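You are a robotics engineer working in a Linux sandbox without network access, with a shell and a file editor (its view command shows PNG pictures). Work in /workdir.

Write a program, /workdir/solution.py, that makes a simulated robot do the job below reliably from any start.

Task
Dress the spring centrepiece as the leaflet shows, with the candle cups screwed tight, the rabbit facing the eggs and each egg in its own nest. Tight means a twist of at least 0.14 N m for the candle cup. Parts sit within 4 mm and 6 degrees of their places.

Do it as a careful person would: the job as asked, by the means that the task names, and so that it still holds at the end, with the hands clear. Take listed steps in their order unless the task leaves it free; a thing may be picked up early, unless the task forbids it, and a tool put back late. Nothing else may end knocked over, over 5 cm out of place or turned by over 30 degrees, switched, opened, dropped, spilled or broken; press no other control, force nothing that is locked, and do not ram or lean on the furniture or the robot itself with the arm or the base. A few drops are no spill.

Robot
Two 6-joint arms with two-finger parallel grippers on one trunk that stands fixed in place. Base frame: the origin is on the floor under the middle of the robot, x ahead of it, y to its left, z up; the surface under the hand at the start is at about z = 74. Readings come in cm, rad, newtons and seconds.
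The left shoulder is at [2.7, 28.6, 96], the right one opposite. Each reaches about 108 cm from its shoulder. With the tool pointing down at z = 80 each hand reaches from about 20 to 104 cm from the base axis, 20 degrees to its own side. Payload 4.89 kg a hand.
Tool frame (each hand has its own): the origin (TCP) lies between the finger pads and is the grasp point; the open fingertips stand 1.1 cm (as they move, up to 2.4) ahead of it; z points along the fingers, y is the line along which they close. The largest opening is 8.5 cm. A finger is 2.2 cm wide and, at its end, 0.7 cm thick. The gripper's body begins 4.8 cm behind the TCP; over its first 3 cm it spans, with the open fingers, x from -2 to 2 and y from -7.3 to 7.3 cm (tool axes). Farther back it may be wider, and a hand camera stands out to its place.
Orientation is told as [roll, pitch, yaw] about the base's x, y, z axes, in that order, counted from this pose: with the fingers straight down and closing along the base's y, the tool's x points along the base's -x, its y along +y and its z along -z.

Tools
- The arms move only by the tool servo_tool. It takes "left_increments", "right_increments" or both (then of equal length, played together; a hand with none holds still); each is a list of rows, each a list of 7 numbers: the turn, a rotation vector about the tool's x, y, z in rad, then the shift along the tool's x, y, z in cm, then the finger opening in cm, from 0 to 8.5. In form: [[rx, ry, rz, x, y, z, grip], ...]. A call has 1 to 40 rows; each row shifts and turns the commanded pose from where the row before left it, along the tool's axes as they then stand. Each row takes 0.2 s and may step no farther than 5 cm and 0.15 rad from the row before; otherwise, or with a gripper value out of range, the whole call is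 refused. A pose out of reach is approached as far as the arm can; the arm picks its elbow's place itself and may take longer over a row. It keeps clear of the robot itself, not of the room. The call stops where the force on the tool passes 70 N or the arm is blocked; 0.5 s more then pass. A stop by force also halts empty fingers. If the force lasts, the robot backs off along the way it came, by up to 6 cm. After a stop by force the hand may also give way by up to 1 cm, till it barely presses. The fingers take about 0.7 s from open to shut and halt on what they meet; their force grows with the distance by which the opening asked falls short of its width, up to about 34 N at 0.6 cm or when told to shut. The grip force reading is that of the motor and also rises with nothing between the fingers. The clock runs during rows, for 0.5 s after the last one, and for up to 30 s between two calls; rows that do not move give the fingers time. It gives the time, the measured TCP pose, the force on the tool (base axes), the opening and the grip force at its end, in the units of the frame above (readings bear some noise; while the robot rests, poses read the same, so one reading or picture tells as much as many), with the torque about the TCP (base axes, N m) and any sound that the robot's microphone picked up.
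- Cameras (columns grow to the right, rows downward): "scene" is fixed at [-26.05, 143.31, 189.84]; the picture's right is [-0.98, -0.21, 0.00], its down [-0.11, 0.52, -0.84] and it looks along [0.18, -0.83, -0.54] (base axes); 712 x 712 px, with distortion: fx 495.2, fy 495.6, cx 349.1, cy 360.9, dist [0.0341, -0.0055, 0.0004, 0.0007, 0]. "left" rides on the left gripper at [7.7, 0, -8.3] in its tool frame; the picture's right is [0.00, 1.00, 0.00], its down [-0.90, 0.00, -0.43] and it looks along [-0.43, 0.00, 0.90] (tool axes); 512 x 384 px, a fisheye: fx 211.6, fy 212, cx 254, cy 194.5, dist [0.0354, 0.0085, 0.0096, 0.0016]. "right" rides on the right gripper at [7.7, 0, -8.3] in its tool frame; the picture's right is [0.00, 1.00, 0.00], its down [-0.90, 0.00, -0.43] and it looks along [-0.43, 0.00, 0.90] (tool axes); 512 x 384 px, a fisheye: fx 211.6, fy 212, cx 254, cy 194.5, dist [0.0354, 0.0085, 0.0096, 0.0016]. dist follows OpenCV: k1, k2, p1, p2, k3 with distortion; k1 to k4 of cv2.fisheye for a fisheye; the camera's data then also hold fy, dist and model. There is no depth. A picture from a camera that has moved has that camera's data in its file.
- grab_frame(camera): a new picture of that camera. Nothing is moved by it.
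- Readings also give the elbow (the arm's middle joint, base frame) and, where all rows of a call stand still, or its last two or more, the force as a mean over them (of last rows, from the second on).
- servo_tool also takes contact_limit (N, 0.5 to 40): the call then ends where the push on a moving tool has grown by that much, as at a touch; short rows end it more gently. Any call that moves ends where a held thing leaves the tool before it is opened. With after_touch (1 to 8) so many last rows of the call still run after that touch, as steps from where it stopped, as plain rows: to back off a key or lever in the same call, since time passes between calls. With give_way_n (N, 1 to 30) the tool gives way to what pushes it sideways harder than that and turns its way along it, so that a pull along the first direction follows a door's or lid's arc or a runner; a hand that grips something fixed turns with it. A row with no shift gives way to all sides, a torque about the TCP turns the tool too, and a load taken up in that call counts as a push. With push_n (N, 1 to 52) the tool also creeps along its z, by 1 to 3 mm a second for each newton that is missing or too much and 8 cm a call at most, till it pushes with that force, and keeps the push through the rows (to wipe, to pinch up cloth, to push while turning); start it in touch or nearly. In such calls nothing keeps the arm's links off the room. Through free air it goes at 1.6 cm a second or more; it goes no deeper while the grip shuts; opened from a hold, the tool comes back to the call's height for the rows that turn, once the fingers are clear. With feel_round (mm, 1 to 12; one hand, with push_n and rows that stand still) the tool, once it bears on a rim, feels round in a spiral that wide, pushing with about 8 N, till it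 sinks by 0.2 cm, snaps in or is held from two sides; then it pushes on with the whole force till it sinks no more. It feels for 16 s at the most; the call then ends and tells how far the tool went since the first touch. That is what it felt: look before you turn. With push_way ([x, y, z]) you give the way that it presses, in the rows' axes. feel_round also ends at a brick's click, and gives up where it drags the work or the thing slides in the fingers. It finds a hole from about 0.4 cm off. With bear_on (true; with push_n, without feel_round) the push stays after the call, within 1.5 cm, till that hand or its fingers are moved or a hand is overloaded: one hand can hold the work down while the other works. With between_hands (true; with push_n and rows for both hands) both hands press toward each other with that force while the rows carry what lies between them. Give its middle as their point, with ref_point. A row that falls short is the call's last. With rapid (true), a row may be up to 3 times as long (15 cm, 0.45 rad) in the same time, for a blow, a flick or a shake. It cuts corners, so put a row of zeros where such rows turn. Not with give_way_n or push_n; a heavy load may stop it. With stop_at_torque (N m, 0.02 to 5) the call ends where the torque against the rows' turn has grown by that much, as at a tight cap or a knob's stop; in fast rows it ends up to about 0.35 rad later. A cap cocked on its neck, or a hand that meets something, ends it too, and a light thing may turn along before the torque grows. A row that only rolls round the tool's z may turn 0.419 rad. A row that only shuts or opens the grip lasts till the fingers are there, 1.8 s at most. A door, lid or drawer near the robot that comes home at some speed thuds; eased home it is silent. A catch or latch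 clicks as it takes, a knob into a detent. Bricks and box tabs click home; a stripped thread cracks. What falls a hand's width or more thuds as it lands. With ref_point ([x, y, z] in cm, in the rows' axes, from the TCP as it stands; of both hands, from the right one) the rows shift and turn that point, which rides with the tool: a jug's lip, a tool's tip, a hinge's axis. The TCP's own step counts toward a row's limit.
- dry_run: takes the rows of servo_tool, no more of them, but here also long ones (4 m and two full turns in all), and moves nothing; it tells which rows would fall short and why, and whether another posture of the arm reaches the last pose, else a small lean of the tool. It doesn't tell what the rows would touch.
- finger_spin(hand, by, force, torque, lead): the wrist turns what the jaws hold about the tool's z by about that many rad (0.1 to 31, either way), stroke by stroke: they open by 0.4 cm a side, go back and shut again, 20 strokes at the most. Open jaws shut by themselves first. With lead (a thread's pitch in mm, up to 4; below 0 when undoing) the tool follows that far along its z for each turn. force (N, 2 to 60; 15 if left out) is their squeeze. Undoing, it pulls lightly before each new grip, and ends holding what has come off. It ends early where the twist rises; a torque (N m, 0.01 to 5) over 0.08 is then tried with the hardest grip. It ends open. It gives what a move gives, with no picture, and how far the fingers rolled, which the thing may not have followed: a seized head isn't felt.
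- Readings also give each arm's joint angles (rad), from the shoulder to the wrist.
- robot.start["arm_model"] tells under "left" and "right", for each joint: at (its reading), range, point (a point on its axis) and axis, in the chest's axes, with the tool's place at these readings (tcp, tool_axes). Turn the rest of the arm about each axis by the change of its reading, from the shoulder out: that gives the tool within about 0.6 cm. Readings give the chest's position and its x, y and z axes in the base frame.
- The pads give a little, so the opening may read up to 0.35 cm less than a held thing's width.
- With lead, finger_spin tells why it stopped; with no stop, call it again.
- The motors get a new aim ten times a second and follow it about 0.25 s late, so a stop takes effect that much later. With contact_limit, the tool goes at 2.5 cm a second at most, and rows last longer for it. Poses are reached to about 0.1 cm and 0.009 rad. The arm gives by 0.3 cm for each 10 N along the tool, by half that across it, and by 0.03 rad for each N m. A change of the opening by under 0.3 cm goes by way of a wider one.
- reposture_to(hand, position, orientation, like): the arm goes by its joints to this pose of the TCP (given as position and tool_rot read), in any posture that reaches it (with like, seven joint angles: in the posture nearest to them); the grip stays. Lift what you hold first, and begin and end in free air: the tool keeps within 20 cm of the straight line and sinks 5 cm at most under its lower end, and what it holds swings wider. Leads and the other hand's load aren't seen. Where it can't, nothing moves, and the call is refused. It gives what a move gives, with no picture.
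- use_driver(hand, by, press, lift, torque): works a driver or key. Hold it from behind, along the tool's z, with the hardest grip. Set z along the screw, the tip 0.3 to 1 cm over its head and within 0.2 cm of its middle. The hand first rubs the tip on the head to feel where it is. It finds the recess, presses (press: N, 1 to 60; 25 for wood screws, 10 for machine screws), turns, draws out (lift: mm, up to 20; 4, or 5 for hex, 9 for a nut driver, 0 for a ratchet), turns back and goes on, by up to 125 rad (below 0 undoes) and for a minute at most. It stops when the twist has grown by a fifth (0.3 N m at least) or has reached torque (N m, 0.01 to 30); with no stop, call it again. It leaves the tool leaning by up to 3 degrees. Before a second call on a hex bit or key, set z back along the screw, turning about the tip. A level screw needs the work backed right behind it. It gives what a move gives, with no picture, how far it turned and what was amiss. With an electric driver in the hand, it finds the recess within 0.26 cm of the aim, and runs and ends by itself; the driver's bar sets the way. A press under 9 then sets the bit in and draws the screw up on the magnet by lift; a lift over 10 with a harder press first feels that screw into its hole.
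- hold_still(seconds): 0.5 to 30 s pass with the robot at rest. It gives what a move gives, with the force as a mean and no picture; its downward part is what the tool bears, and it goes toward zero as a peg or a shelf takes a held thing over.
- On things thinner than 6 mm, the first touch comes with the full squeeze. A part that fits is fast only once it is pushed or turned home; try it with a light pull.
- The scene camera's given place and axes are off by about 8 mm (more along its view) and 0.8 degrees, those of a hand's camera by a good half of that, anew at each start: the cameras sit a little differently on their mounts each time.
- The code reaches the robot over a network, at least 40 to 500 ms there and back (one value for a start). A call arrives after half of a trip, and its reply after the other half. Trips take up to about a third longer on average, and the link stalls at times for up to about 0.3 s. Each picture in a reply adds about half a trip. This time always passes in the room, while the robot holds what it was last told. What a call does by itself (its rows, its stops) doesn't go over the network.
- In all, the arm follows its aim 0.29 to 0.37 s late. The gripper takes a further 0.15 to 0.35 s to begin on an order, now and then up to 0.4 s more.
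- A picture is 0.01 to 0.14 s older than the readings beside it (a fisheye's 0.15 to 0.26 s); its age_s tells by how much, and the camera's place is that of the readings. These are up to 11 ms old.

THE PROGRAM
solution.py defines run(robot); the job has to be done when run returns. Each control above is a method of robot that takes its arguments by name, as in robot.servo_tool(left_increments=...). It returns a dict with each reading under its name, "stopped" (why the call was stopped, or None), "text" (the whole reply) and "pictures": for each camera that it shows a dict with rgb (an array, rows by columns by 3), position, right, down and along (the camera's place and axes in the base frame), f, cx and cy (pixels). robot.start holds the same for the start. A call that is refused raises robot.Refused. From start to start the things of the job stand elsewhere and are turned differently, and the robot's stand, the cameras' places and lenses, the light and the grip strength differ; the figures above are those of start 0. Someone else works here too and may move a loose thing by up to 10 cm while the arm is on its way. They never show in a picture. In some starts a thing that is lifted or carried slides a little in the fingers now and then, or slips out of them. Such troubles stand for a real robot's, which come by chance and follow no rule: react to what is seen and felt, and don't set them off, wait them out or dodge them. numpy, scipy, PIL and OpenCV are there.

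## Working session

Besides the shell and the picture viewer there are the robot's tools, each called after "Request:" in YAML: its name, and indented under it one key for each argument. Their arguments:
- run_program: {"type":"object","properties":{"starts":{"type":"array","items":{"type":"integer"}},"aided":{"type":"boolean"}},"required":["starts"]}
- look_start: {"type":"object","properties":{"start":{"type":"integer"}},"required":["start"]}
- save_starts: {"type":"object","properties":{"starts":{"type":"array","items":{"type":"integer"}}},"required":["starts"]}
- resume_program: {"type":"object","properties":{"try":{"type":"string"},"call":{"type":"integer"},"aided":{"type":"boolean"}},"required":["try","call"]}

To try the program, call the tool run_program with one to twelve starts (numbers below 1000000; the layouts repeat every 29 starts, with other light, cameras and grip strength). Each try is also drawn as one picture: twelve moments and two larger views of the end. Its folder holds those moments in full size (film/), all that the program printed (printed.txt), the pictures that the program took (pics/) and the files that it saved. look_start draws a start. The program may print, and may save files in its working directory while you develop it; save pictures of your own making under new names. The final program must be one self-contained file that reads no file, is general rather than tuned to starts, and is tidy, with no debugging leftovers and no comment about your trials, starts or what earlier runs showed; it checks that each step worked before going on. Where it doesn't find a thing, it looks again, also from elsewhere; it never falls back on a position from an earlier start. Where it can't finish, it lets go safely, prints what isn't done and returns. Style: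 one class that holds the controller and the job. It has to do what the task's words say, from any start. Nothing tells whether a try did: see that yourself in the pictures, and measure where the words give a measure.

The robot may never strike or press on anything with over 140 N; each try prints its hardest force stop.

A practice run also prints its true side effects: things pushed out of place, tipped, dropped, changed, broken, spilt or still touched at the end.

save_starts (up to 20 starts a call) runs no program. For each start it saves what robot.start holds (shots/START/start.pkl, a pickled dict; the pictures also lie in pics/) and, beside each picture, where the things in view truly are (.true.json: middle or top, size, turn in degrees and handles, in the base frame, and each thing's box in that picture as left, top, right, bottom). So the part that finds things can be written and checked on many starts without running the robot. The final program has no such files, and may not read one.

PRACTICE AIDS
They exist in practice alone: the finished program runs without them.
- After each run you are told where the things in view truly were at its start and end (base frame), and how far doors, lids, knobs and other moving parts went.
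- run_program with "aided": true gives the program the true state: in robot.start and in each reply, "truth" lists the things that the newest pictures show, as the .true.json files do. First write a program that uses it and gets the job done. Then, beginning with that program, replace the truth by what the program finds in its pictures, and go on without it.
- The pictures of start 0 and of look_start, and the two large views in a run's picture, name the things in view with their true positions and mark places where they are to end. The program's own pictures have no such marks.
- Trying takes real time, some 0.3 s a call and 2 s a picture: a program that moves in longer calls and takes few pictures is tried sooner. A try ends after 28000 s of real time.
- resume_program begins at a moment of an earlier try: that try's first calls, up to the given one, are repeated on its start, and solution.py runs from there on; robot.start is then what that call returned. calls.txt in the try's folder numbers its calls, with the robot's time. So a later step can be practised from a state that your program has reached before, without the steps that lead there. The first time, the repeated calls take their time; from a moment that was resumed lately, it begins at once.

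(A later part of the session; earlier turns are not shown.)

```bash
cd /workdir && wc -l src/*.py && cat src/s_job.py
```

```text
  120 src/a_head.py
   26 src/b_shapes.py
  145 src/b_things.py
  175 src/c_cam.py
  152 src/d_fit.py
  149 src/e_find.py
   57 src/f_arm.py
  201 src/g_room.py
  714 src/s_job.py
 1739 total
# ---------------------------------------------------------------- the job

# Camera stations of the left hand from the bed's middle (mirrored for the right): ahead, aside, up, yaw and pitch.
WIDE_LOOKS = [(-8, 40, 30, 0, 0), (12, 36, 28, 0, -0.2), (4, 20, 29, -1.57, 0), (-10, 12, 30, 0, 0)]
CLOSE_LOOKS = [(-2, 6, 16, -1.2, 0), (1, 2, 18, 0, 0.2), (-2, -4, 16, 1.2, 0), (-7, 0, 16, 0, -0.4)]
LAST_LOOKS = [(-2, 14, 24, -1.0, 0), (-6, 8, 24, 0, -0.2), (-2, -2, 24, 1.0, 0)]
OPEN = 8.5
HOVER = 2.6
# A candle's end that is more mottled than this has the wick.
WICK = 0.021
# The cups' thread: its pitch in mm, its length in rad, the height of a cup's foot at its end and the twist in N m.
PITCH, THREAD, SCREWED_DOWN, TIGHT = 1.2, 18.5, 2.95, 0.2


class Centrepiece:
    """Drives both arms and dresses the centrepiece. A step that goes wrong raises RuntimeError and is tried again."""

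    def __init__(self, robot):
        self.robot = robot
        self.reading = dict(robot.start)
        self.arms = {hand: arm_geometry(robot.start, hand) for hand in HANDS}
        self.aim = {hand: self.tool(hand) for hand in HANDS}
        self.grip = dict.fromkeys(HANDS, OPEN)
        self.mounts, self.casts = {}, dict.fromkeys(HANDS, np.zeros(3))
        for hand in HANDS:
            picture = robot.start["pictures"][hand]
            camera = frame(picture["position"], np.transpose([picture[axis] for axis in ("right", "down", "along")]))
            self.mounts[hand] = inv(self.tool(hand)) @ camera
        self.height = 74.0
        self.bed = self.table = self.held = self.origin = None
        self.bed_lost = False
        self.solids = [solid(np.eye(4), [20, -200, 0], [200, 200, self.height + 11])]
        self.leaflet = Record(kind=LEAFLET, pose=None)
        self.things = [Record(kind=kind, pose=None, last=None, views=[], place=None, fresh=False, misses=[])
                       for kind, count in STOCK for _ in range(count)]
        self.places = [Record(kind=kind, pose=frame([a, b, kind.seat], yawed(yaw)), mouth=kind.mouth, done=False)
                       for kind, a, b, yaw in STEPS]

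    # ------------------------------------------------------------ moving

    def tool(self, hand):
        axes = Rotation.from_euler("xyz", self.reading[hand + "_tool_rot"]).as_matrix()
        return frame(self.reading[hand + "_position"], axes @ DOWN)

    def call(self, name, **arguments):
        """Use one of the robot's controls, and draw the remembered aims toward where the hands really are."""
        self.reading.update(getattr(self.robot, name)(**arguments))
        for hand in HANDS:
            aim, tool = self.aim[hand], self.tool(hand)
            trust = 1.0 if gap(aim, tool) > 0.2 or twist(aim, tool) > 0.03 else 0.3
            error = inv(aim) @ tool
            self.aim[hand] = nudged(aim, trust * np.r_[error[:3, 3], turn_vector(error[:3, :3])])
        if self.held:
            self.held.thing.pose = self.tool(self.held.hand) @ self.held.pose
            if self.reading[self.held.hand + "_width"] < self.held.width - min(1.0, 0.5 * self.held.width):
                thing, self.held = self.held.thing, None
                self.lose(thing)
                raise RuntimeError(f"the {thing.kind.name} slipped out of the fingers")
        return self.reading["stopped"]

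    def play(self, hand, poses, **options):
        """Send a hand through these poses; tells why it was stopped, if it was."""
        for first in range(0, len(poses), 40):
            part = poses[first:first + 40]
            steps = [inv(a) @ b for a, b in zip([self.aim[hand]] + part, part)]
            rows = [np.r_[turn_vector(step[:3, :3]), step[:3, 3], self.grip[hand]].tolist() for step in steps]
            self.aim[hand] = part[-1]
            if self.call("servo_tool", **{hand + "_increments": rows}, **options):
                break
        return self.reading["stopped"]

    def line(self, hand, corners, step):
        """Poses from the hand's aim through these corners, with a pause at each so that it isn't cut."""
        poses = []
        for a, b in zip([self.aim[hand]] + corners, corners):
            if gap(a, b) > 0.01 or twist(a, b) > 0.001:
                poses += poses[-1:] + between(self.arms[hand], a, b, step)
        return poses or corners[-1:]

    def go(self, hand, corners, step=3.0):
        """Move through free air, and make sure of having arrived."""
        stopped = self.play(hand, self.line(hand, corners, step))
        if stopped or gap(self.tool(hand), corners[-1]) > 1.0:
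            self.call("hold_still", seconds=1.0)
            raise RuntimeError(f"the {hand} hand didn't get where it was sent ({stopped or 'it fell short'})")

    def set_grip(self, hand, opening):
        self.grip[hand] = float(opening)
        self.play(hand, [self.aim[hand]])

    def known(self, without=None):
        return [thing for thing in [self.leaflet] + self.things if thing.pose is not None and thing is not without]

    def scene(self, without=None):
        bed = [] if self.bed is None else [solid(self.bed, [-10.3, -18.3, 0], [10.3, 18.3, BED_TOP])]
        return Record(tree=cKDTree(np.vstack([as_blockers(self.known(without))[:, :3], -UP])), solids=self.solids + bed)

    def bulk(self, hand):
        """Spheres for a hand and for what it holds, in its tool frame."""
        if self.held and self.held.hand == hand:
            cloud = carried(self.held.pose, self.held.thing.kind.cloud[::2])
            return np.vstack([hand_spheres(self.held.width), np.c_[cloud, np.zeros(len(cloud))]])
        return hand_spheres(max(self.grip[hand], self.reading[hand + "_width"]))

    def body(self, hand, poses=None):
        """Spheres for a whole arm at these tool poses, or as it stands."""
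        return arm_spheres(self.arms[hand], np.array([self.aim[hand]] if poses is None else poses), self.bulk(hand))

    def arm_is_clear(self, hand, tool, thing):
        return room(self.scene(thing), arm_spheres(self.arms[hand], tool[None], NOTHING))[0] > 0.5

    def route(self, hand, target, others=NOTHING):
        """A load is carried low; an empty hand stays above anything that may have been put in its way."""
        load = self.held.thing if self.held and self.held.hand == hand else None
        return find_route(self.arms[hand], self.scene(load), self.bulk(hand), self.aim[hand], target,
                          self.height + (0 if load else 14.5), others)

    def travel(self, hand, target, then=()):
        """Go to a pose clear of everything; the other hand makes way, also for the poses that are to follow."""
        other = OTHER[hand]
        busy = self.held and self.held.hand == other
        corners = self.route(hand, target, self.body(other) if busy else NOTHING)
        if corners is None:
            raise RuntimeError(f"no free way for the {hand} hand")
        if not busy:
            self.make_way(other, self.body(hand, self.line(hand, corners, 4.0) + list(then)))
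        self.go(hand, corners, 2.2 if self.held and not busy else 3.5)

    def make_way(self, hand, spheres):
        """Take a hand out of the way of these spheres, no farther than needed."""
        if apart(self.body(hand), spheres)[0] > 4:
            return
        side, scene = SIDE[hand], self.scene()
        spots = [shifted(self.aim[hand], [-back, side * out, up]) for back, out, up in block([0, 10], [12, 24], [4, 12])]
        spots += [pointing([x, side * y, 108]) for x, y in ((40, 45), (40, 60), (26, 68))]
        for spot in sorted(spots, key=lambda spot: gap(spot, self.aim[hand])):
            body = self.body(hand, [spot])
            if posture(self.arms[hand], spot).fine and room(scene, body)[0] > 3 and apart(body, spheres)[0] > 5:
                corners = self.route(hand, spot, self.body(OTHER[hand]))
                if corners:
                    return self.go(hand, corners, 3.5)
        raise RuntimeError(f"the {hand} hand can't make way")

    # ------------------------------------------------------------ looking

    def view(self, picture, hand, grippers):
        return make_view(picture, hand, self.mounts[hand], self.casts[hand], grippers)

    def look(self, *hands):
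        self.call("hold_still", seconds=0.5)
        grippers = {hand: (self.tool(hand), self.reading[hand + "_width"]) for hand in HANDS}
        return [self.view(self.robot.grab_frame(camera=hand)["pictures"][hand], hand, grippers) for hand in hands]

    def tour(self, stations, offset=0.0):
        """Pictures by each hand from these stations round the bed."""
        views = []
        for hand in HANDS:
            self.grip[hand], side = OPEN, SIDE[hand]
            for ahead, aside, up, yaw, pitch in stations:
                place = self.bed[:3, 3] + [ahead - abs(offset), side * (aside + offset), up]
                self.travel(hand, within_reach(self.arms[hand], pointing(place, side * yaw, pitch)))
                views += self.look(hand)
        return views

    def spot_bed(self, views):
        """The bed's pose from these pictures, or else from other places."""
        for x, y, hand in itertools.product((55, 68), (12, -5), HANDS):
            sightings = [rings for rings in (find_bed(view, self.height) for view in views) if rings]
            if sightings:
                return max(sightings, key=lambda rings: len(rings.numbers)).bed
            self.travel(hand, pointing([x, SIDE[hand] * y, self.height + 31]))
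            views = self.look(hand)
        raise RuntimeError("the bed wasn't found")

    def calibrate_cameras(self):
        """Calibrate both cameras on the bed's rings; gives the pictures that were taken for it."""
        grippers = {hand: (self.tool(hand), OPEN) for hand in HANDS}
        views = [self.view(self.robot.start["pictures"][hand], hand, grippers) for hand in HANDS]
        for offset in (0.0, 2.0, -2.0):
            self.bed = self.spot_bed(views)
            self.leaflet.pose = frame(self.bed[:3, 3] + [12, 0, 0])
            views, mounts, bed = self.tour(WIDE_LOOKS + CLOSE_LOOKS, offset), self.mounts, self.bed
            for reach, turning in ((2.1, 0.036), (0.45, 0.0)):
                mounts, bed, counts = calibrate(views, mounts, bed, reach, turning)
                self.casts = {hand: np.median([view.cast for view in views if view.hand == hand], 0) for hand in HANDS}
                views = [make_view(view.picture, view.hand, mounts[view.hand], self.casts[view.hand], view.grippers)
                         for view in views]
            if min(counts) >= 30:
                self.mounts, self.bed = mounts, bed
                return views
            views = self.look_round(self.bed[:3, 3])
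        raise RuntimeError("the cameras don't show the bed's rings well enough")

    def get_bearings(self):
        """Find the bed, the table, the leaflet and all that lies about."""
        views = self.calibrate_cameras()
        self.height = self.bed[2, 3]
        views = [view for view in views if view.tool[2, 3] > self.height + 22]
        self.table = find_table(views, self.height)
        if self.table is None:
            raise RuntimeError("the table wasn't found")
        self.leaflet.pose = find_leaflet(views, self.bed).pose
        self.find_missing(views, fallen=False)
        self.solids = furniture(self.table) + racks(self.known(), self.height)
        if any(thing.pose is None for thing in self.things if thing.kind.holds):
            self.find_missing(self.tour(WIDE_LOOKS, 5.0), fallen=True)
            self.solids = furniture(self.table) + racks(self.known(), self.height)

    def find_missing(self, views, fallen, near=None):
        """Search these pictures for the things whose whereabouts aren't known, over the table or near a point."""
        (front, right, _), (back, left, _) = self.table
        spots = block(np.arange(front, back, 0.7), np.arange(right, left, 0.7), self.height + np.arange(1, 7.5))
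        behind = carried(inv(self.leaflet.pose), spots)
        spots = spots[(behind[:, 0] < -1) | (np.abs(behind[:, 1]) > 22)]
        if near is not None:
            spots = spots[np.linalg.norm((spots - near)[:, :2], axis=1) < 20]
        on_bed = (np.abs(carried(inv(self.bed), spots)[:, :2]) < [11, 19]).all(1)
        for region in (spots[~on_bed], spots[on_bed & fallen & (spots[:, 2] > self.height + BED_TOP)]):
            proof = evidence(views, region) if len(region) else None
            for kind, _ in STOCK:
                missing = [thing for thing in self.things if thing.kind is kind and thing.pose is None]
                if missing and proof:
                    colour = proof(lambda view: likeness(view, kind.tints[:1]) * over_table(view, self.table, self.leaflet.pose))
                    fits = search(kind, len(missing), fallen or kind is BALL, views, region, colour / 255, self.height,
                                  self.known())
                    for thing, found in zip(missing, fits):
                        thing.pose, thing.views = found.pose, found.views[:2]

    def lose(self, thing):
        """Note that a thing isn't where it was thought to be."""
        if thing.place:
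            thing.place.done = False
        thing.last, thing.pose, thing.place = carried(thing.pose, thing.kind.core), None, None

    def stations(self, point, rises, distances):
        """The hands and their poses in free air from which a camera is aimed at a point."""
        scene, options = self.scene(), []
        for hand in HANDS:
            self.grip[hand] = OPEN
            poses = outlooks(self.mounts[hand], point, rises, distances)
            poses = poses[posture(self.arms[hand], poses).fine]
            options += [(hand, pose) for pose in poses[room(scene, self.body(hand, poses)) > 3]] if len(poses) else []
        return options

    def look_round(self, point):
        """Three pictures of a point from above, each from as far from the others as the hands can get."""
        options, views = self.stations(point, (0.95, 1.2), (28,)), []
        for _ in options[:3]:
            hand, pose = max(options, key=lambda option: min(
                [25] + [gap(option[1] @ self.mounts[option[0]], view.pose) for view in views])
                - 0.15 * gap(option[1], self.aim[option[0]]) - 2 * twist(option[1], self.aim[option[0]]))
            self.travel(hand, pose)
            views += self.look(hand)
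        return views

    def look_for(self, thing):
        """Search for a thing round the spot where it was last, and then all over the table."""
        thing.fresh = True
        if thing.pose is None and thing.last is not None:
            point, thing.last = np.r_[thing.last[:2], self.height + 3], None
            self.find_missing(self.look_round(point), True, point)
        for offset in (0.0, 7.0):
< truncated lines 274-448 >
...inalg.norm(spots - self.bed[:3, 3], axis=1)
        cost = np.where(free > kind.radius + 1, way + 1.5 * (10 - free) ** 2, np.inf)
        ways = [axes for axes in postures(kind, True)[::3] if abs(axes[2, 2]) < 0.2 or axes[2, 2] > 0.99 and not kind.racked]
        for _ in range(8):
            if cost.min() == np.inf:
                return
            spot, places = spots[cost.argmin()], []
            cost[np.linalg.norm(spots - spot, axis=1) < 9] = np.inf
            for axes in ways:
                pose = frame([*(spot - axes @ kind.middle)[:2], self.height - (kind.corners @ axes[2]).min()], axes)
                places.append(Record(kind=kind, pose=inv(self.bed) @ pose, mouth=pose[2, 3] - self.height))
            yield places

    def plan(self, thing, place):
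        """How to take a thing to its place: in one go, by way of a spot that suits better, or from hand to hand."""
        picks, puts = self.rate(thing, thing.pose), self.rate(thing, self.bed @ place.pose)
        best = match_grasps(picks, puts)
        best.place = place
        if best.cost > 7.5 and picks and puts:
            for number, rests in enumerate(self.resting_places(thing)):
                for rest in (rest for rest in rests if not is_alike(thing.kind, thing.pose, self.bed @ rest.pose)):
                    rated = self.rate(thing, self.bed @ rest.pose)
                    first = match_grasps(picks, rated)
                    first.place, first.cost = rest, first.cost + onward_cost(thing.kind, rated, puts) + 1.5
                    best = first if first.cost < best.cost else best
                if number >= 1 and best.cost < 14:
                    break
        if best.cost == np.inf and picks and thing.kind is FENCE:
            takers = {hand for hand, _ in puts}
            hand, number = min(picks, key=lambda key: picks[key].cost + 5 * (OTHER[key[0]] not in takers))
            best = Record(hand=hand, number=number, pick=picks[hand, number], put=None, place=place, cost=0.0)
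        if best.cost == np.inf:
            self.lose(thing)
            raise LookupError(f"no grasp takes the {thing.kind.name} to its place")
        best.hold = thing.kind.holds[best.number]
        return best

    # ------------------------------------------------------------ handling

    def approach(self, thing, plan):
        """Bring the hand before a thing and look: the tool pose for the grasp, or None if it needs a new plan."""
        hand, kind, before = plan.hand, thing.kind, thing.pose
        self.grip[hand] = min(OPEN, plan.hold.opening + np.clip(plan.pick.room - 0.6, 0, 1.0))
        self.travel(hand, backed(plan.pick.tool, 7), [plan.pick.tool])
        views, blockers = self.look(hand), as_blockers(self.known(thing))
        found = refit(kind, before, views, self.height, blockers)
        if not self.check_neighbours(thing, views):
            return None
        if found.score < 0.45 or np.linalg.norm(carried(found.pose, kind.core) - carried(before, kind.core)) > 1.0:
            self.lose(thing)
            self.look_for(thing)
            return None
        both = refit(kind, found.pose, views + thing.views, self.height, blockers, 0.3)
        thing.pose = both.pose if both.score > found.score - 0.15 else found.pose
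        tool = aligned(kind, before, thing.pose) @ inv(before) @ plan.pick.tool
        close = gap(tool, plan.pick.tool) < 0.3 + 0.5 * max(plan.pick.room, 0)
        return tool if close and self.arm_is_clear(hand, tool, thing) else None

    def seize(self, thing, hand, hold, tool):
        """Go down over a thing, shut the fingers and make sure by their opening that they hold it."""
        opening = self.grip[hand]
        self.play(hand, self.line(hand, [backed(tool, 6), tool], 0.5), contact_limit=6)
        if gap(self.tool(hand), tool) < 0.45:
            self.set_grip(hand, 0)
            width = self.reading[hand + "_width"]
            if abs(width - hold.width) < 0.35 + 0.15 * hold.width:
                pose = inv(self.tool(hand)) @ thing.pose
                pose[1, 3] -= carried(pose, hold.point)[1]
                return Record(hand=hand, thing=thing, pose=pose, width=width, opening=hold.opening)
            self.set_grip(hand, opening)
        self.go(hand, [backed(self.aim[hand], 7)], 1.5)
        raise RuntimeError(f"the fingers missed the {thing.kind.name}")

    def pick(self, thing, plan, tool):
        """Take a thing up, noting the place that it leaves."""
        in_hole = thing.kind.racked and lean(thing.pose) < 0.15
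        self.origin = Record(kind=thing.kind, pose=inv(self.bed) @ thing.pose,
                             mouth=thing.pose[2, 3] - self.height + (2 if in_hole else 0))
        self.held = self.seize(thing, plan.hand, plan.hold, tool)
        for other in self.things:
            other.fresh = False
        self.go(plan.hand, [shifted(self.aim[plan.hand], 2.2 * UP)], 0.6)

    def hand_over(self, place):
        """Pass a fence that lay flat to the other hand, which takes it by its top; gives its grasp for the place."""
        thing, giver, taker = self.held.thing, self.held.hand, OTHER[self.held.hand]
        meeting = find_meeting(self.arms, self.scene(thing), self.held, self.height)
        if meeting is None:
            raise RuntimeError("the hands have no room to pass the fence")
        self.travel(giver, meeting.offer)
        self.watch(taker, [])
        self.fit_held(self.look(*HANDS))
        self.grip[taker] = meeting.hold.opening + 0.6
        self.travel(taker, backed(thing.pose @ meeting.grasp, 7))
        self.fit_held(self.look(*HANDS))
        self.release(1.0, self.seize(thing, taker, meeting.hold, thing.pose @ meeting.grasp))
        grasp = self.rate_held(place)
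        if grasp is None:
            raise RuntimeError(f"the {taker} hand doesn't reach the fence's place")
        return grasp

    def rate_held(self, place):
        """The best tool pose that puts the held thing in this place, as it now sits in the fingers."""
        held = self.held
        hold = Record(tool=inv(held.pose), opening=held.opening, cost=0.0)
        rated = rate_grasps({held.hand: self.arms[held.hand]}, self.scene(held.thing), place.kind, self.bed @ place.pose, [hold])
        return rated.get((held.hand, 0))

    def lower(self, place, tool, touches):
        """Let the held thing down into its place, feeling round wider after each earlier touch; tells if it went in."""
        hand, thing = self.held.hand, self.held.thing
        depth = place.mouth - place.pose[2, 3]
        high = lambda: thing.pose[2, 3] - self.height - place.pose[2, 3]
        press = lambda **options: self.play(hand, [self.aim[hand]] * 4, push_n=8, push_way=(-self.aim[hand][2, :3]).tolist(),
                                            **options)
        way = self.line(hand, [shifted(tool, UP * (depth + 0.8)), shifted(tool, -0.7 * UP)], 0.3)
        if "blocked" in (self.play(hand, way, contact_limit=4) or ""):
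            raise RuntimeError(f"the {hand} arm was blocked")
        if touches and max(0.3, depth - 0.45) < high() < depth + 0.9:
            press(feel_round=2.5 + 0.5 * touches)
        if 0.3 < high() < depth - 0.45:
            press(give_way_n=2)
        return high() < max(0.35, depth - 0.6) if depth else high() < 0.8

    def put(self, place, grasp):
        """Carry the held thing over a place, look at it there with both cameras, set it in and let go."""
        hand, thing = self.held.hand, self.held.thing
        rise = UP * (place.mouth - place.pose[2, 3] + HOVER)
        tool, touches = grasp.tool, 0
        self.travel(hand, shifted(tool, rise), [tool, backed(tool, 7)])
        self.watch(OTHER[hand], [tool, backed(tool, 7)])
        for _ in range(6):
            views = self.look(*HANDS)
            self.follow_bed(views)
            if self.bed_lost and place is not self.origin:
                raise RuntimeError("the bed isn't where it was")
            self.fit_held(views)
            before, tool = tool, aligned(thing.kind, thing.pose, self.bed @ place.pose) @ inv(self.held.pose)
            if gap(tool, before) > 0.8 or twist(tool, before) > 0.12 or not self.arm_is_clear(hand, tool, thing):
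                grasp = self.rate_held(place)
                if grasp is None:
                    raise RuntimeError(f"the {thing.kind.name} has slid too far in the fingers")
                tool = grasp.tool
                self.travel(hand, shifted(tool, rise), [tool, backed(tool, 7)])
                self.watch(OTHER[hand], [tool, backed(tool, 7)])
            elif self.lower(place, tool, touches):
                return self.release(grasp.room)
            else:
                touches += 1
                self.go(hand, [shifted(tool, rise)], 0.6)
        raise RuntimeError(f"the {thing.kind.name} didn't go into its place")

    def release(self, spare, taken_over=None):
        """Open the holding fingers, wider if there is room to spare, and draw them back."""
        held, self.held = self.held, taken_over
        self.set_grip(held.hand, min(OPEN, held.opening + np.clip(spare - 0.6, 0, 1.0)))
        self.go(held.hand, [backed(self.aim[held.hand], 7)], 1.2)

    def put_back(self):
        """Put the held thing back where it was, or else on a free spot."""
        for place in itertools.chain([self.origin], *self.resting_places(self.held.thing)):
            grasp = self.rate_held(place)
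            if grasp:
                return self.put(place, grasp)

    def let_go(self):
        """Lower the held thing onto whatever is beneath it, and open the fingers."""
        thing, hand = self.held.thing, self.held.hand
        foot = carried(thing.pose, thing.kind.corners)[:, 2].min()
        self.play(hand, self.line(hand, [shifted(self.aim[hand], UP * (self.height - foot))], 0.4), contact_limit=4)
        self.lose(thing)
        self.release(0.0)

    def spin(self, hand, by):
        """Turn what is between the fingers; tells how far they rolled and whether the twist reached TIGHT."""
        stopped = self.call("finger_spin", hand=hand, by=by, force=15, torque=TIGHT, lead=np.copysign(PITCH, by))
        return abs(self.reading["fingers rolled"]), "torque" in (stopped or "")

    def tighten(self, thing, place):
        """Screw a cup down on its stud; if it binds before the end of the thread, undo it and begin again."""
        upright = [hold for hold in CUP.holds if hold.tool[2, 2] < -0.999][:1]
        rated = rate_grasps(self.arms, self.scene(thing), CUP, self.bed @ place.pose, upright)
        if not rated:
            raise RuntimeError("no hand reaches the candle cup from straight above")
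        (hand, _), grasp = min(rated.items(), key=lambda item: item[1].cost + 0.02 * gap(item[1].tool, self.aim[item[0][0]]))
        self.grip[hand] = 6.5
        self.travel(hand, backed(grasp.tool, 5), [nudged(grasp.tool, [0, 0, 0, 0, 0, k * np.pi / 4]) for k in range(8)])
        self.play(hand, self.line(hand, [grasp.tool], 0.5), contact_limit=6)
        turned = 0.0
        for _ in range(4):
            rolled, tight = self.spin(hand, 24)
            turned += rolled
            if tight and turned > 0.6 * THREAD:
                place.pose = shifted(place.pose, UP * (SCREWED_DOWN - place.pose[2, 3]))
                thing.pose, thing.place, place.done = self.bed @ place.pose, place, True
            elif tight:
                self.spin(hand, -THREAD)
                turned = 0.0
            if place.done or turned > 2.5 * THREAD:
                break
        self.set_grip(hand, 6.5)
        self.go(hand, [shifted(self.aim[hand], 7 * UP)], 1.2)
        if not place.done:
            raise RuntimeError("the candle cup didn't screw down tight")

    # ------------------------------------------------------------ the work

    def attempt(self, step, *arguments):
        """Do a step; if it goes wrong, say why and give the trouble."""
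        try:
            step(*arguments)
        except (RuntimeError, LookupError, ValueError, self.robot.Refused) as trouble:
            print(f"Trouble: {trouble}.")
            return trouble
        return None

    def fill(self, place):
        """One attempt to bring the right thing a step nearer to its place."""
        if self.bed_lost:
            self.move_bed(self.spot_bed(self.look_round(self.bed[:3, 3])))
            self.bed_lost = False
        thing = self.choose(place)
        if thing.kind.tints == ["wax"] and lean(thing.pose) > 0.6:
            thing.pose = max(thing.pose, end_for_end(thing.kind, thing.pose), key=lambda pose: self.wick_mark(thing, pose))
        plan = self.plan(thing, place)
        try:
            tool = self.approach(thing, plan)
            if tool is None:
                return
            self.pick(thing, plan, tool)
            self.put(plan.place, plan.put or self.hand_over(place))
        except (RuntimeError, self.robot.Refused):
            thing.misses.append((plan.hand, plan.number))
            raise
        views = self.look(*HANDS)
        self.follow_bed(views)
        if plan.place is not place:
            found = refit(thing.kind, thing.pose, views, self.height, as_blockers(self.known(thing)), 1.6)
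            thing.pose, thing.views = found.pose, views
        elif not self.inspect(thing, place, views):
            raise RuntimeError(f"the {thing.kind.name} doesn't sit right")
        elif thing.kind is CUP:
            self.tighten(thing, place)
        else:
            thing.place, place.done = place, True

    def dress(self):
        """Fill the open places in the leaflet's order; a candle waits for its cup."""
        for number, place in enumerate(self.places):
            patience = 10 * all(other.done for other in self.places[:number] if gap(other.pose, place.pose) < 2.5)
            while patience > 0 and not place.done:
                patience -= 5 if isinstance(self.attempt(self.fill, place), LookupError) else 1
                for step in (self.put_back, self.let_go):
                    if self.held:
                        self.attempt(step)

    def review(self):
        """Look the work over, and open any place again whose thing no longer sits in it."""
        views = self.tour(LAST_LOOKS)
        for thing in self.things:
            if thing.place and thing.kind is not CUP:
                self.inspect(thing, thing.place, best_views(views, carried(thing.pose, thing.kind.core), 4))

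    def run(self):
        if self.attempt(self.get_bearings) is None:
            for _ in range(3):
                self.dress()
                self.attempt(self.review)
                if all(place.done for place in self.places):
                    break
        for hand in HANDS:
            self.attempt(self.travel, hand, pointing([42, SIDE[hand] * 42, 108]))
        left = [place.kind.name for place in self.places if not place.done]
        print("Not done: " + ", ".join(left) + "." if left else "The centrepiece is dressed.")


def run(robot):
    Centrepiece(robot).run()
```

```bash
cd /workdir && sed -n 268,452p src/s_job.py
```

```text
    def wick_mark(self, thing, pose):
        """How mottled the top of a fallen candle looks if this is its pose; undecided if no camera can see it."""
        top, blockers, axis = candle_top(thing.kind, pose), as_blockers(self.known(thing)), pose[:3, 2]

        def sight(station):
            eye = (station[1] @ self.mounts[station[0]])[:3, 3]
            return facing(eye, top, axis) * (not hidden(eye, top, blockers).any())

        best = max(self.stations(top.mean(0), (0.55, 0.75, 0.95), (20, 26)), key=sight, default=None)
        if best is None or sight(best) < 0.018:
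            return WICK
        self.travel(*best)
        view, = self.look(best[0])
        return min(mottle(view, top + by * axis) for by in np.arange(-1.5, 1.6, 0.25))

    def watch(self, hand, then):
        """Bring a hand's camera to where it best shows how the other one holds its thing."""
        thing, holder = self.held.thing, OTHER[hand]
        self.grip[hand] = OPEN
        point = carried(thing.pose, thing.kind.middle * 0.7)
        poses = np.concatenate([[self.aim[hand]], outlooks(self.mounts[hand], point, (0.55, 0.75, 0.95), (25, 31, 40))])
        poses = poses[posture(self.arms[hand], poses).fine]
        body, holding = self.body(hand, poses), self.body(holder, [self.aim[holder], *then])
        poses = poses[(room(self.scene(thing), body) > 3) & (apart(body, holding) > 4)]
        blockers = np.vstack([as_blockers(self.known(thing)),
                              arm_spheres(self.arms[holder], self.aim[holder], hand_spheres(self.held.width))])
        own = np.diag([2.0] * 3 + [40.0] * 3) + insight(
            thing.kind, thing.pose, (self.aim[holder] @ self.mounts[holder])[:3, 3], blockers)

        def drawback(pose):
            camera, fingers = pose @ self.mounts[hand], posed(pose, hand_spheres(OPEN))
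            doubt = np.diag(inv(own + insight(thing.kind, thing.pose, camera[:3, 3], np.vstack([blockers, fingers]))))
            return (12 * np.sqrt(doubt @ [1, 1, 1, 4, 4, 0]) + 8 * (1 - unit(point - camera[:3, 3]) @ camera[:3, 2])
                    + 0.004 * gap(pose, self.aim[hand]) + 0.1 * twist(pose, self.aim[hand]))

        for pose in sorted(poses, key=drawback)[:12]:
            corners = self.route(hand, pose, self.body(holder))
            if corners:
                return self.go(hand, corners, 3.5)

    def follow_bed(self, views):
        """Keep track of small shifts of the bed by the rings that are still in sight, and notice if it has gone."""
        blockers, sightings, expected = as_blockers(self.known()), [], 0
        rims = [carried(self.bed, lathe([(radius + 0.4, BED_TOP)], 6) + [a, b, 0]) for a, b, radius in RINGS]
        for view in views:
            eye = view.pose[:3, 3]
            clear = np.array([facing(eye, rim, UP) > 0.012 and sees(view, rim).all() and not hidden(eye, rim, blockers).any()
                              for rim in rims])
            rings = find_rings(view, self.bed, 0.45, 0.0)
            keep = clear[rings.numbers]
            sightings.append((view, Record(numbers=np.array(rings.numbers, int)[keep], pixels=rings.pixels[keep])))
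            expected += clear.sum()
        count = sum(len(rings.numbers) for _, rings in sightings)
        self.bed_lost = expected >= 10 and count < 0.25 * expected
        if count >= 4 and not self.bed_lost:
            moved = lambda p: nudged(self.bed, [p[0], p[1], 0, 0, 0, p[2] / 12])
            errors = lambda p: np.concatenate([10 * p] + [ring_errors(view, rings, moved(p)) for view, rings in sightings])
            self.move_bed(moved(least_squares(errors, np.zeros(3), loss="soft_l1", f_scale=0.5).x))

    def move_bed(self, pose):
        for thing in self.things:
            if thing.place:
                thing.pose = pose @ inv(self.bed) @ thing.pose
        self.bed = pose

    def fit_held(self, views):
        """See how the held thing really sits in the fingers."""
        thing, tool = self.held.thing, self.tool(self.held.hand)
        kind, blockers = thing.kind, as_blockers(self.known(thing))
        fitted = lambda pose, tilting: fit(kind, pose, views, [0.6, 0.3, 0.6] + [tilting] * 3, blockers, axes=tool[:3, :3])
        found = fitted(thing.pose, 0.15)
        slips = block([0.3, 1.0, 1.8, 2.7], [0], [0])
        if found.score < 0.6:
            slips = block([-0.8, 0.3, 1.0, 1.8, 2.7], [0, -0.25, 0.25, -0.55, 0.55], spins(kind))
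        starts = [shifted(nudged(tool, [0, 0, 0, 0, angle, 0]) @ nudged(self.held.pose, [0, 0, 0, 0, 0, spin]), -down * UP)
                  for down, angle, spin in slips]
        slid = max((fitted(pose, 0.15) for pose in starts), key=lambda found: found.merit)
        if slid.merit > 1.25 * max(found.merit, 0) + 2:
            found = fitted(slid.pose, 0.15)
        upright = frame(found.pose[:3, 3], thing.pose[:3, :3])
        if twist(aligned(kind, found.pose, upright), found.pose) < kind.wobble:
            found = fitted(upright, 0.002)
        if found.score > 0.4:
            thing.pose, self.held.pose = found.pose, inv(tool) @ found.pose
        return found

    def measure(self, thing, place, views):
        """Fit a thing in its place, and judge whether it sits there as it should."""
        kind, goal, blockers = thing.kind, self.bed @ place.pose, as_blockers(self.known(thing))
        fitted = lambda pose: fit(kind, pose, views, [1, 1, 0.5, 0.1, 0.1, 0.2], blockers, self.height + place.mouth)
        found = fitted(goal)
        if found.score < 0.75 and not kind.racked:
            starts = [recognise(kind, carried(goal, kind.core), True, views, self.height, blockers).pose]
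            starts += [nudged(goal, [x, y, 0.6, 0.22 * y, -0.22 * x, spin])
                       for x, y, _ in lathe([(0.7, 0)], 6) for spin in spins(kind)]
            tipped = max(map(fitted, starts), key=lambda found: found.merit)
            found = fitted(tipped.pose) if tipped.merit > 1.25 * max(found.merit, 0) + 2 else found
        ideal = aligned(kind, found.pose, goal)
        off = np.linalg.norm(carried(found.pose, kind.core) - carried(ideal, kind.core))
        limits = kind.play * (1.3 if thing.place else 1.0)
        found.good = found.score > 0.45 and (limits > [off, twist(found.pose, ideal)]).all()
        return found

    def inspect(self, thing, place, views):
        """Whether a thing sits in its place, with a second look in doubt; if it doesn't, note where it is."""
        found = self.measure(thing, place, views)
        if not found.good:
            found = self.measure(thing, place, self.look_round(carried(self.bed @ place.pose, thing.kind.core)))
        if found.good:
            thing.pose, thing.views = self.bed @ place.pose, []
        elif found.score > 0.45:
            thing.pose, thing.views, thing.place, place.done = found.pose, found.views[:2], None, False
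        else:
            self.lose(thing)
        return found.good

    def check_neighbours(self, thing, views):
        """Whether the loose things round a thing are still where they were; any that has been moved is looked for."""
        near = [other for other in self.things if other is not thing and other.pose is not None
                and not other.place and not other.fresh and gap(other.pose, thing.pose) < 30]
        moved = [other for other in near if is_absent(other.kind, other.pose, views, as_blockers(self.known(other)),
                                                      floor_for(other.kind, other.pose, self.height))]
        for other in moved:
            self.lose(other)
        for other in moved:
            self.attempt(self.look_for, other)
        return not moved

    # ------------------------------------------------------------ planning

    def rate(self, thing, pose):
        """The grasps for a thing at this pose; a hand and a hold that have gone wrong with it cost more."""
        rated = rate_grasps(self.arms, self.scene(thing), thing.kind, pose, thing.kind.holds)
        for key, grasp in rated.items():
            grasp.cost += 0.8 * thing.misses.count(key) ** 2 + 0.3 * sum(hand == key[0] for hand, _ in thing.misses)
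        return rated

    def choose(self, place):
        """The thing for this place that leaves the easiest work for the other places of its kind."""
        loose = [thing for thing in self.things if thing.kind is place.kind and not thing.place]
        for thing in loose:
            if thing.pose is None and thing.last is not None:
                self.attempt(self.look_for, thing)
        if all(thing.pose is None for thing in loose):
            self.look_for(loose[0])
        loose = [thing for thing in loose if thing.pose is not None]
        nearest = min(loose, key=lambda thing: gap(thing.pose, self.bed @ place.pose))
        if len(loose) == 1 or gap(nearest.pose, self.bed @ place.pose) < 3:
            return nearest
        places = [place] + [other for other in self.places if other.kind is place.kind and not other.done and other is not place]
        picks = [self.rate(thing, thing.pose) for thing in loose]
        puts = [self.rate(nearest, self.bed @ other.pose) for other in places[:len(loose)]]
        least = lambda rated: min([grasp.cost for grasp in rated.values()], default=100)
        costs = np.array([[min(match_grasps(pick, put).cost, least(pick) + least(put) + 7) for pick in picks]
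                          for put in puts])
        costs[0] *= 1.2
        return loose[linear_sum_assignment(costs)[1][0]]

    def resting_places(self, thing):
        """For each of some free spots, nearest first: the ways to put a thing down there for a while."""
        kind = thing.kind
        if kind is FENCE:
            yield [place for place in self.places if place.kind is kind and not place.done]
            return
        (front, right, _), (back, left, _) = self.table
        spots = block(np.arange(front + 8, back - 8, 2), np.arange(right + 8, left - 8, 2), [self.height + 2])
        scene = self.scene(thing)
        scene.solids = scene.solids[1:]
        free = room(scene, np.c_[spots, np.zeros(len(spots))][:, None], enough=10.0)
        way = np.linalg.norm(spots - thing.pose[:3, 3], axis=1) + 0.7 * np.linalg.norm(spots - self.bed[:3, 3], axis=1)
        cost = np.where(free > kind.radius + 1, way + 1.5 * (10 - free) ** 2, np.inf)
        ways = [axes for axes in postures(kind, True)[::3] if abs(axes[2, 2]) < 0.2 or axes[2, 2] > 0.99 and not kind.racked]
        for _ in range(8):
            if cost.min() == np.inf:
                return
            spot, places = spots[cost.argmin()], []
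            cost[np.linalg.norm(spots - spot, axis=1) < 9] = np.inf
            for axes in ways:
                pose = frame([*(spot - axes @ kind.middle)[:2], self.height - (kind.corners @ axes[2]).min()], axes)
                places.append(Record(kind=kind, pose=inv(self.bed) @ pose, mouth=pose[2, 3] - self.height))
            yield places

    def plan(self, thing, place):
        """How to take a thing to its place: in one go, by way of a spot that suits better, or from hand to hand."""
        picks, puts = self.rate(thing, thing.pose), self.rate(thing, self.bed @ place.pose)
```

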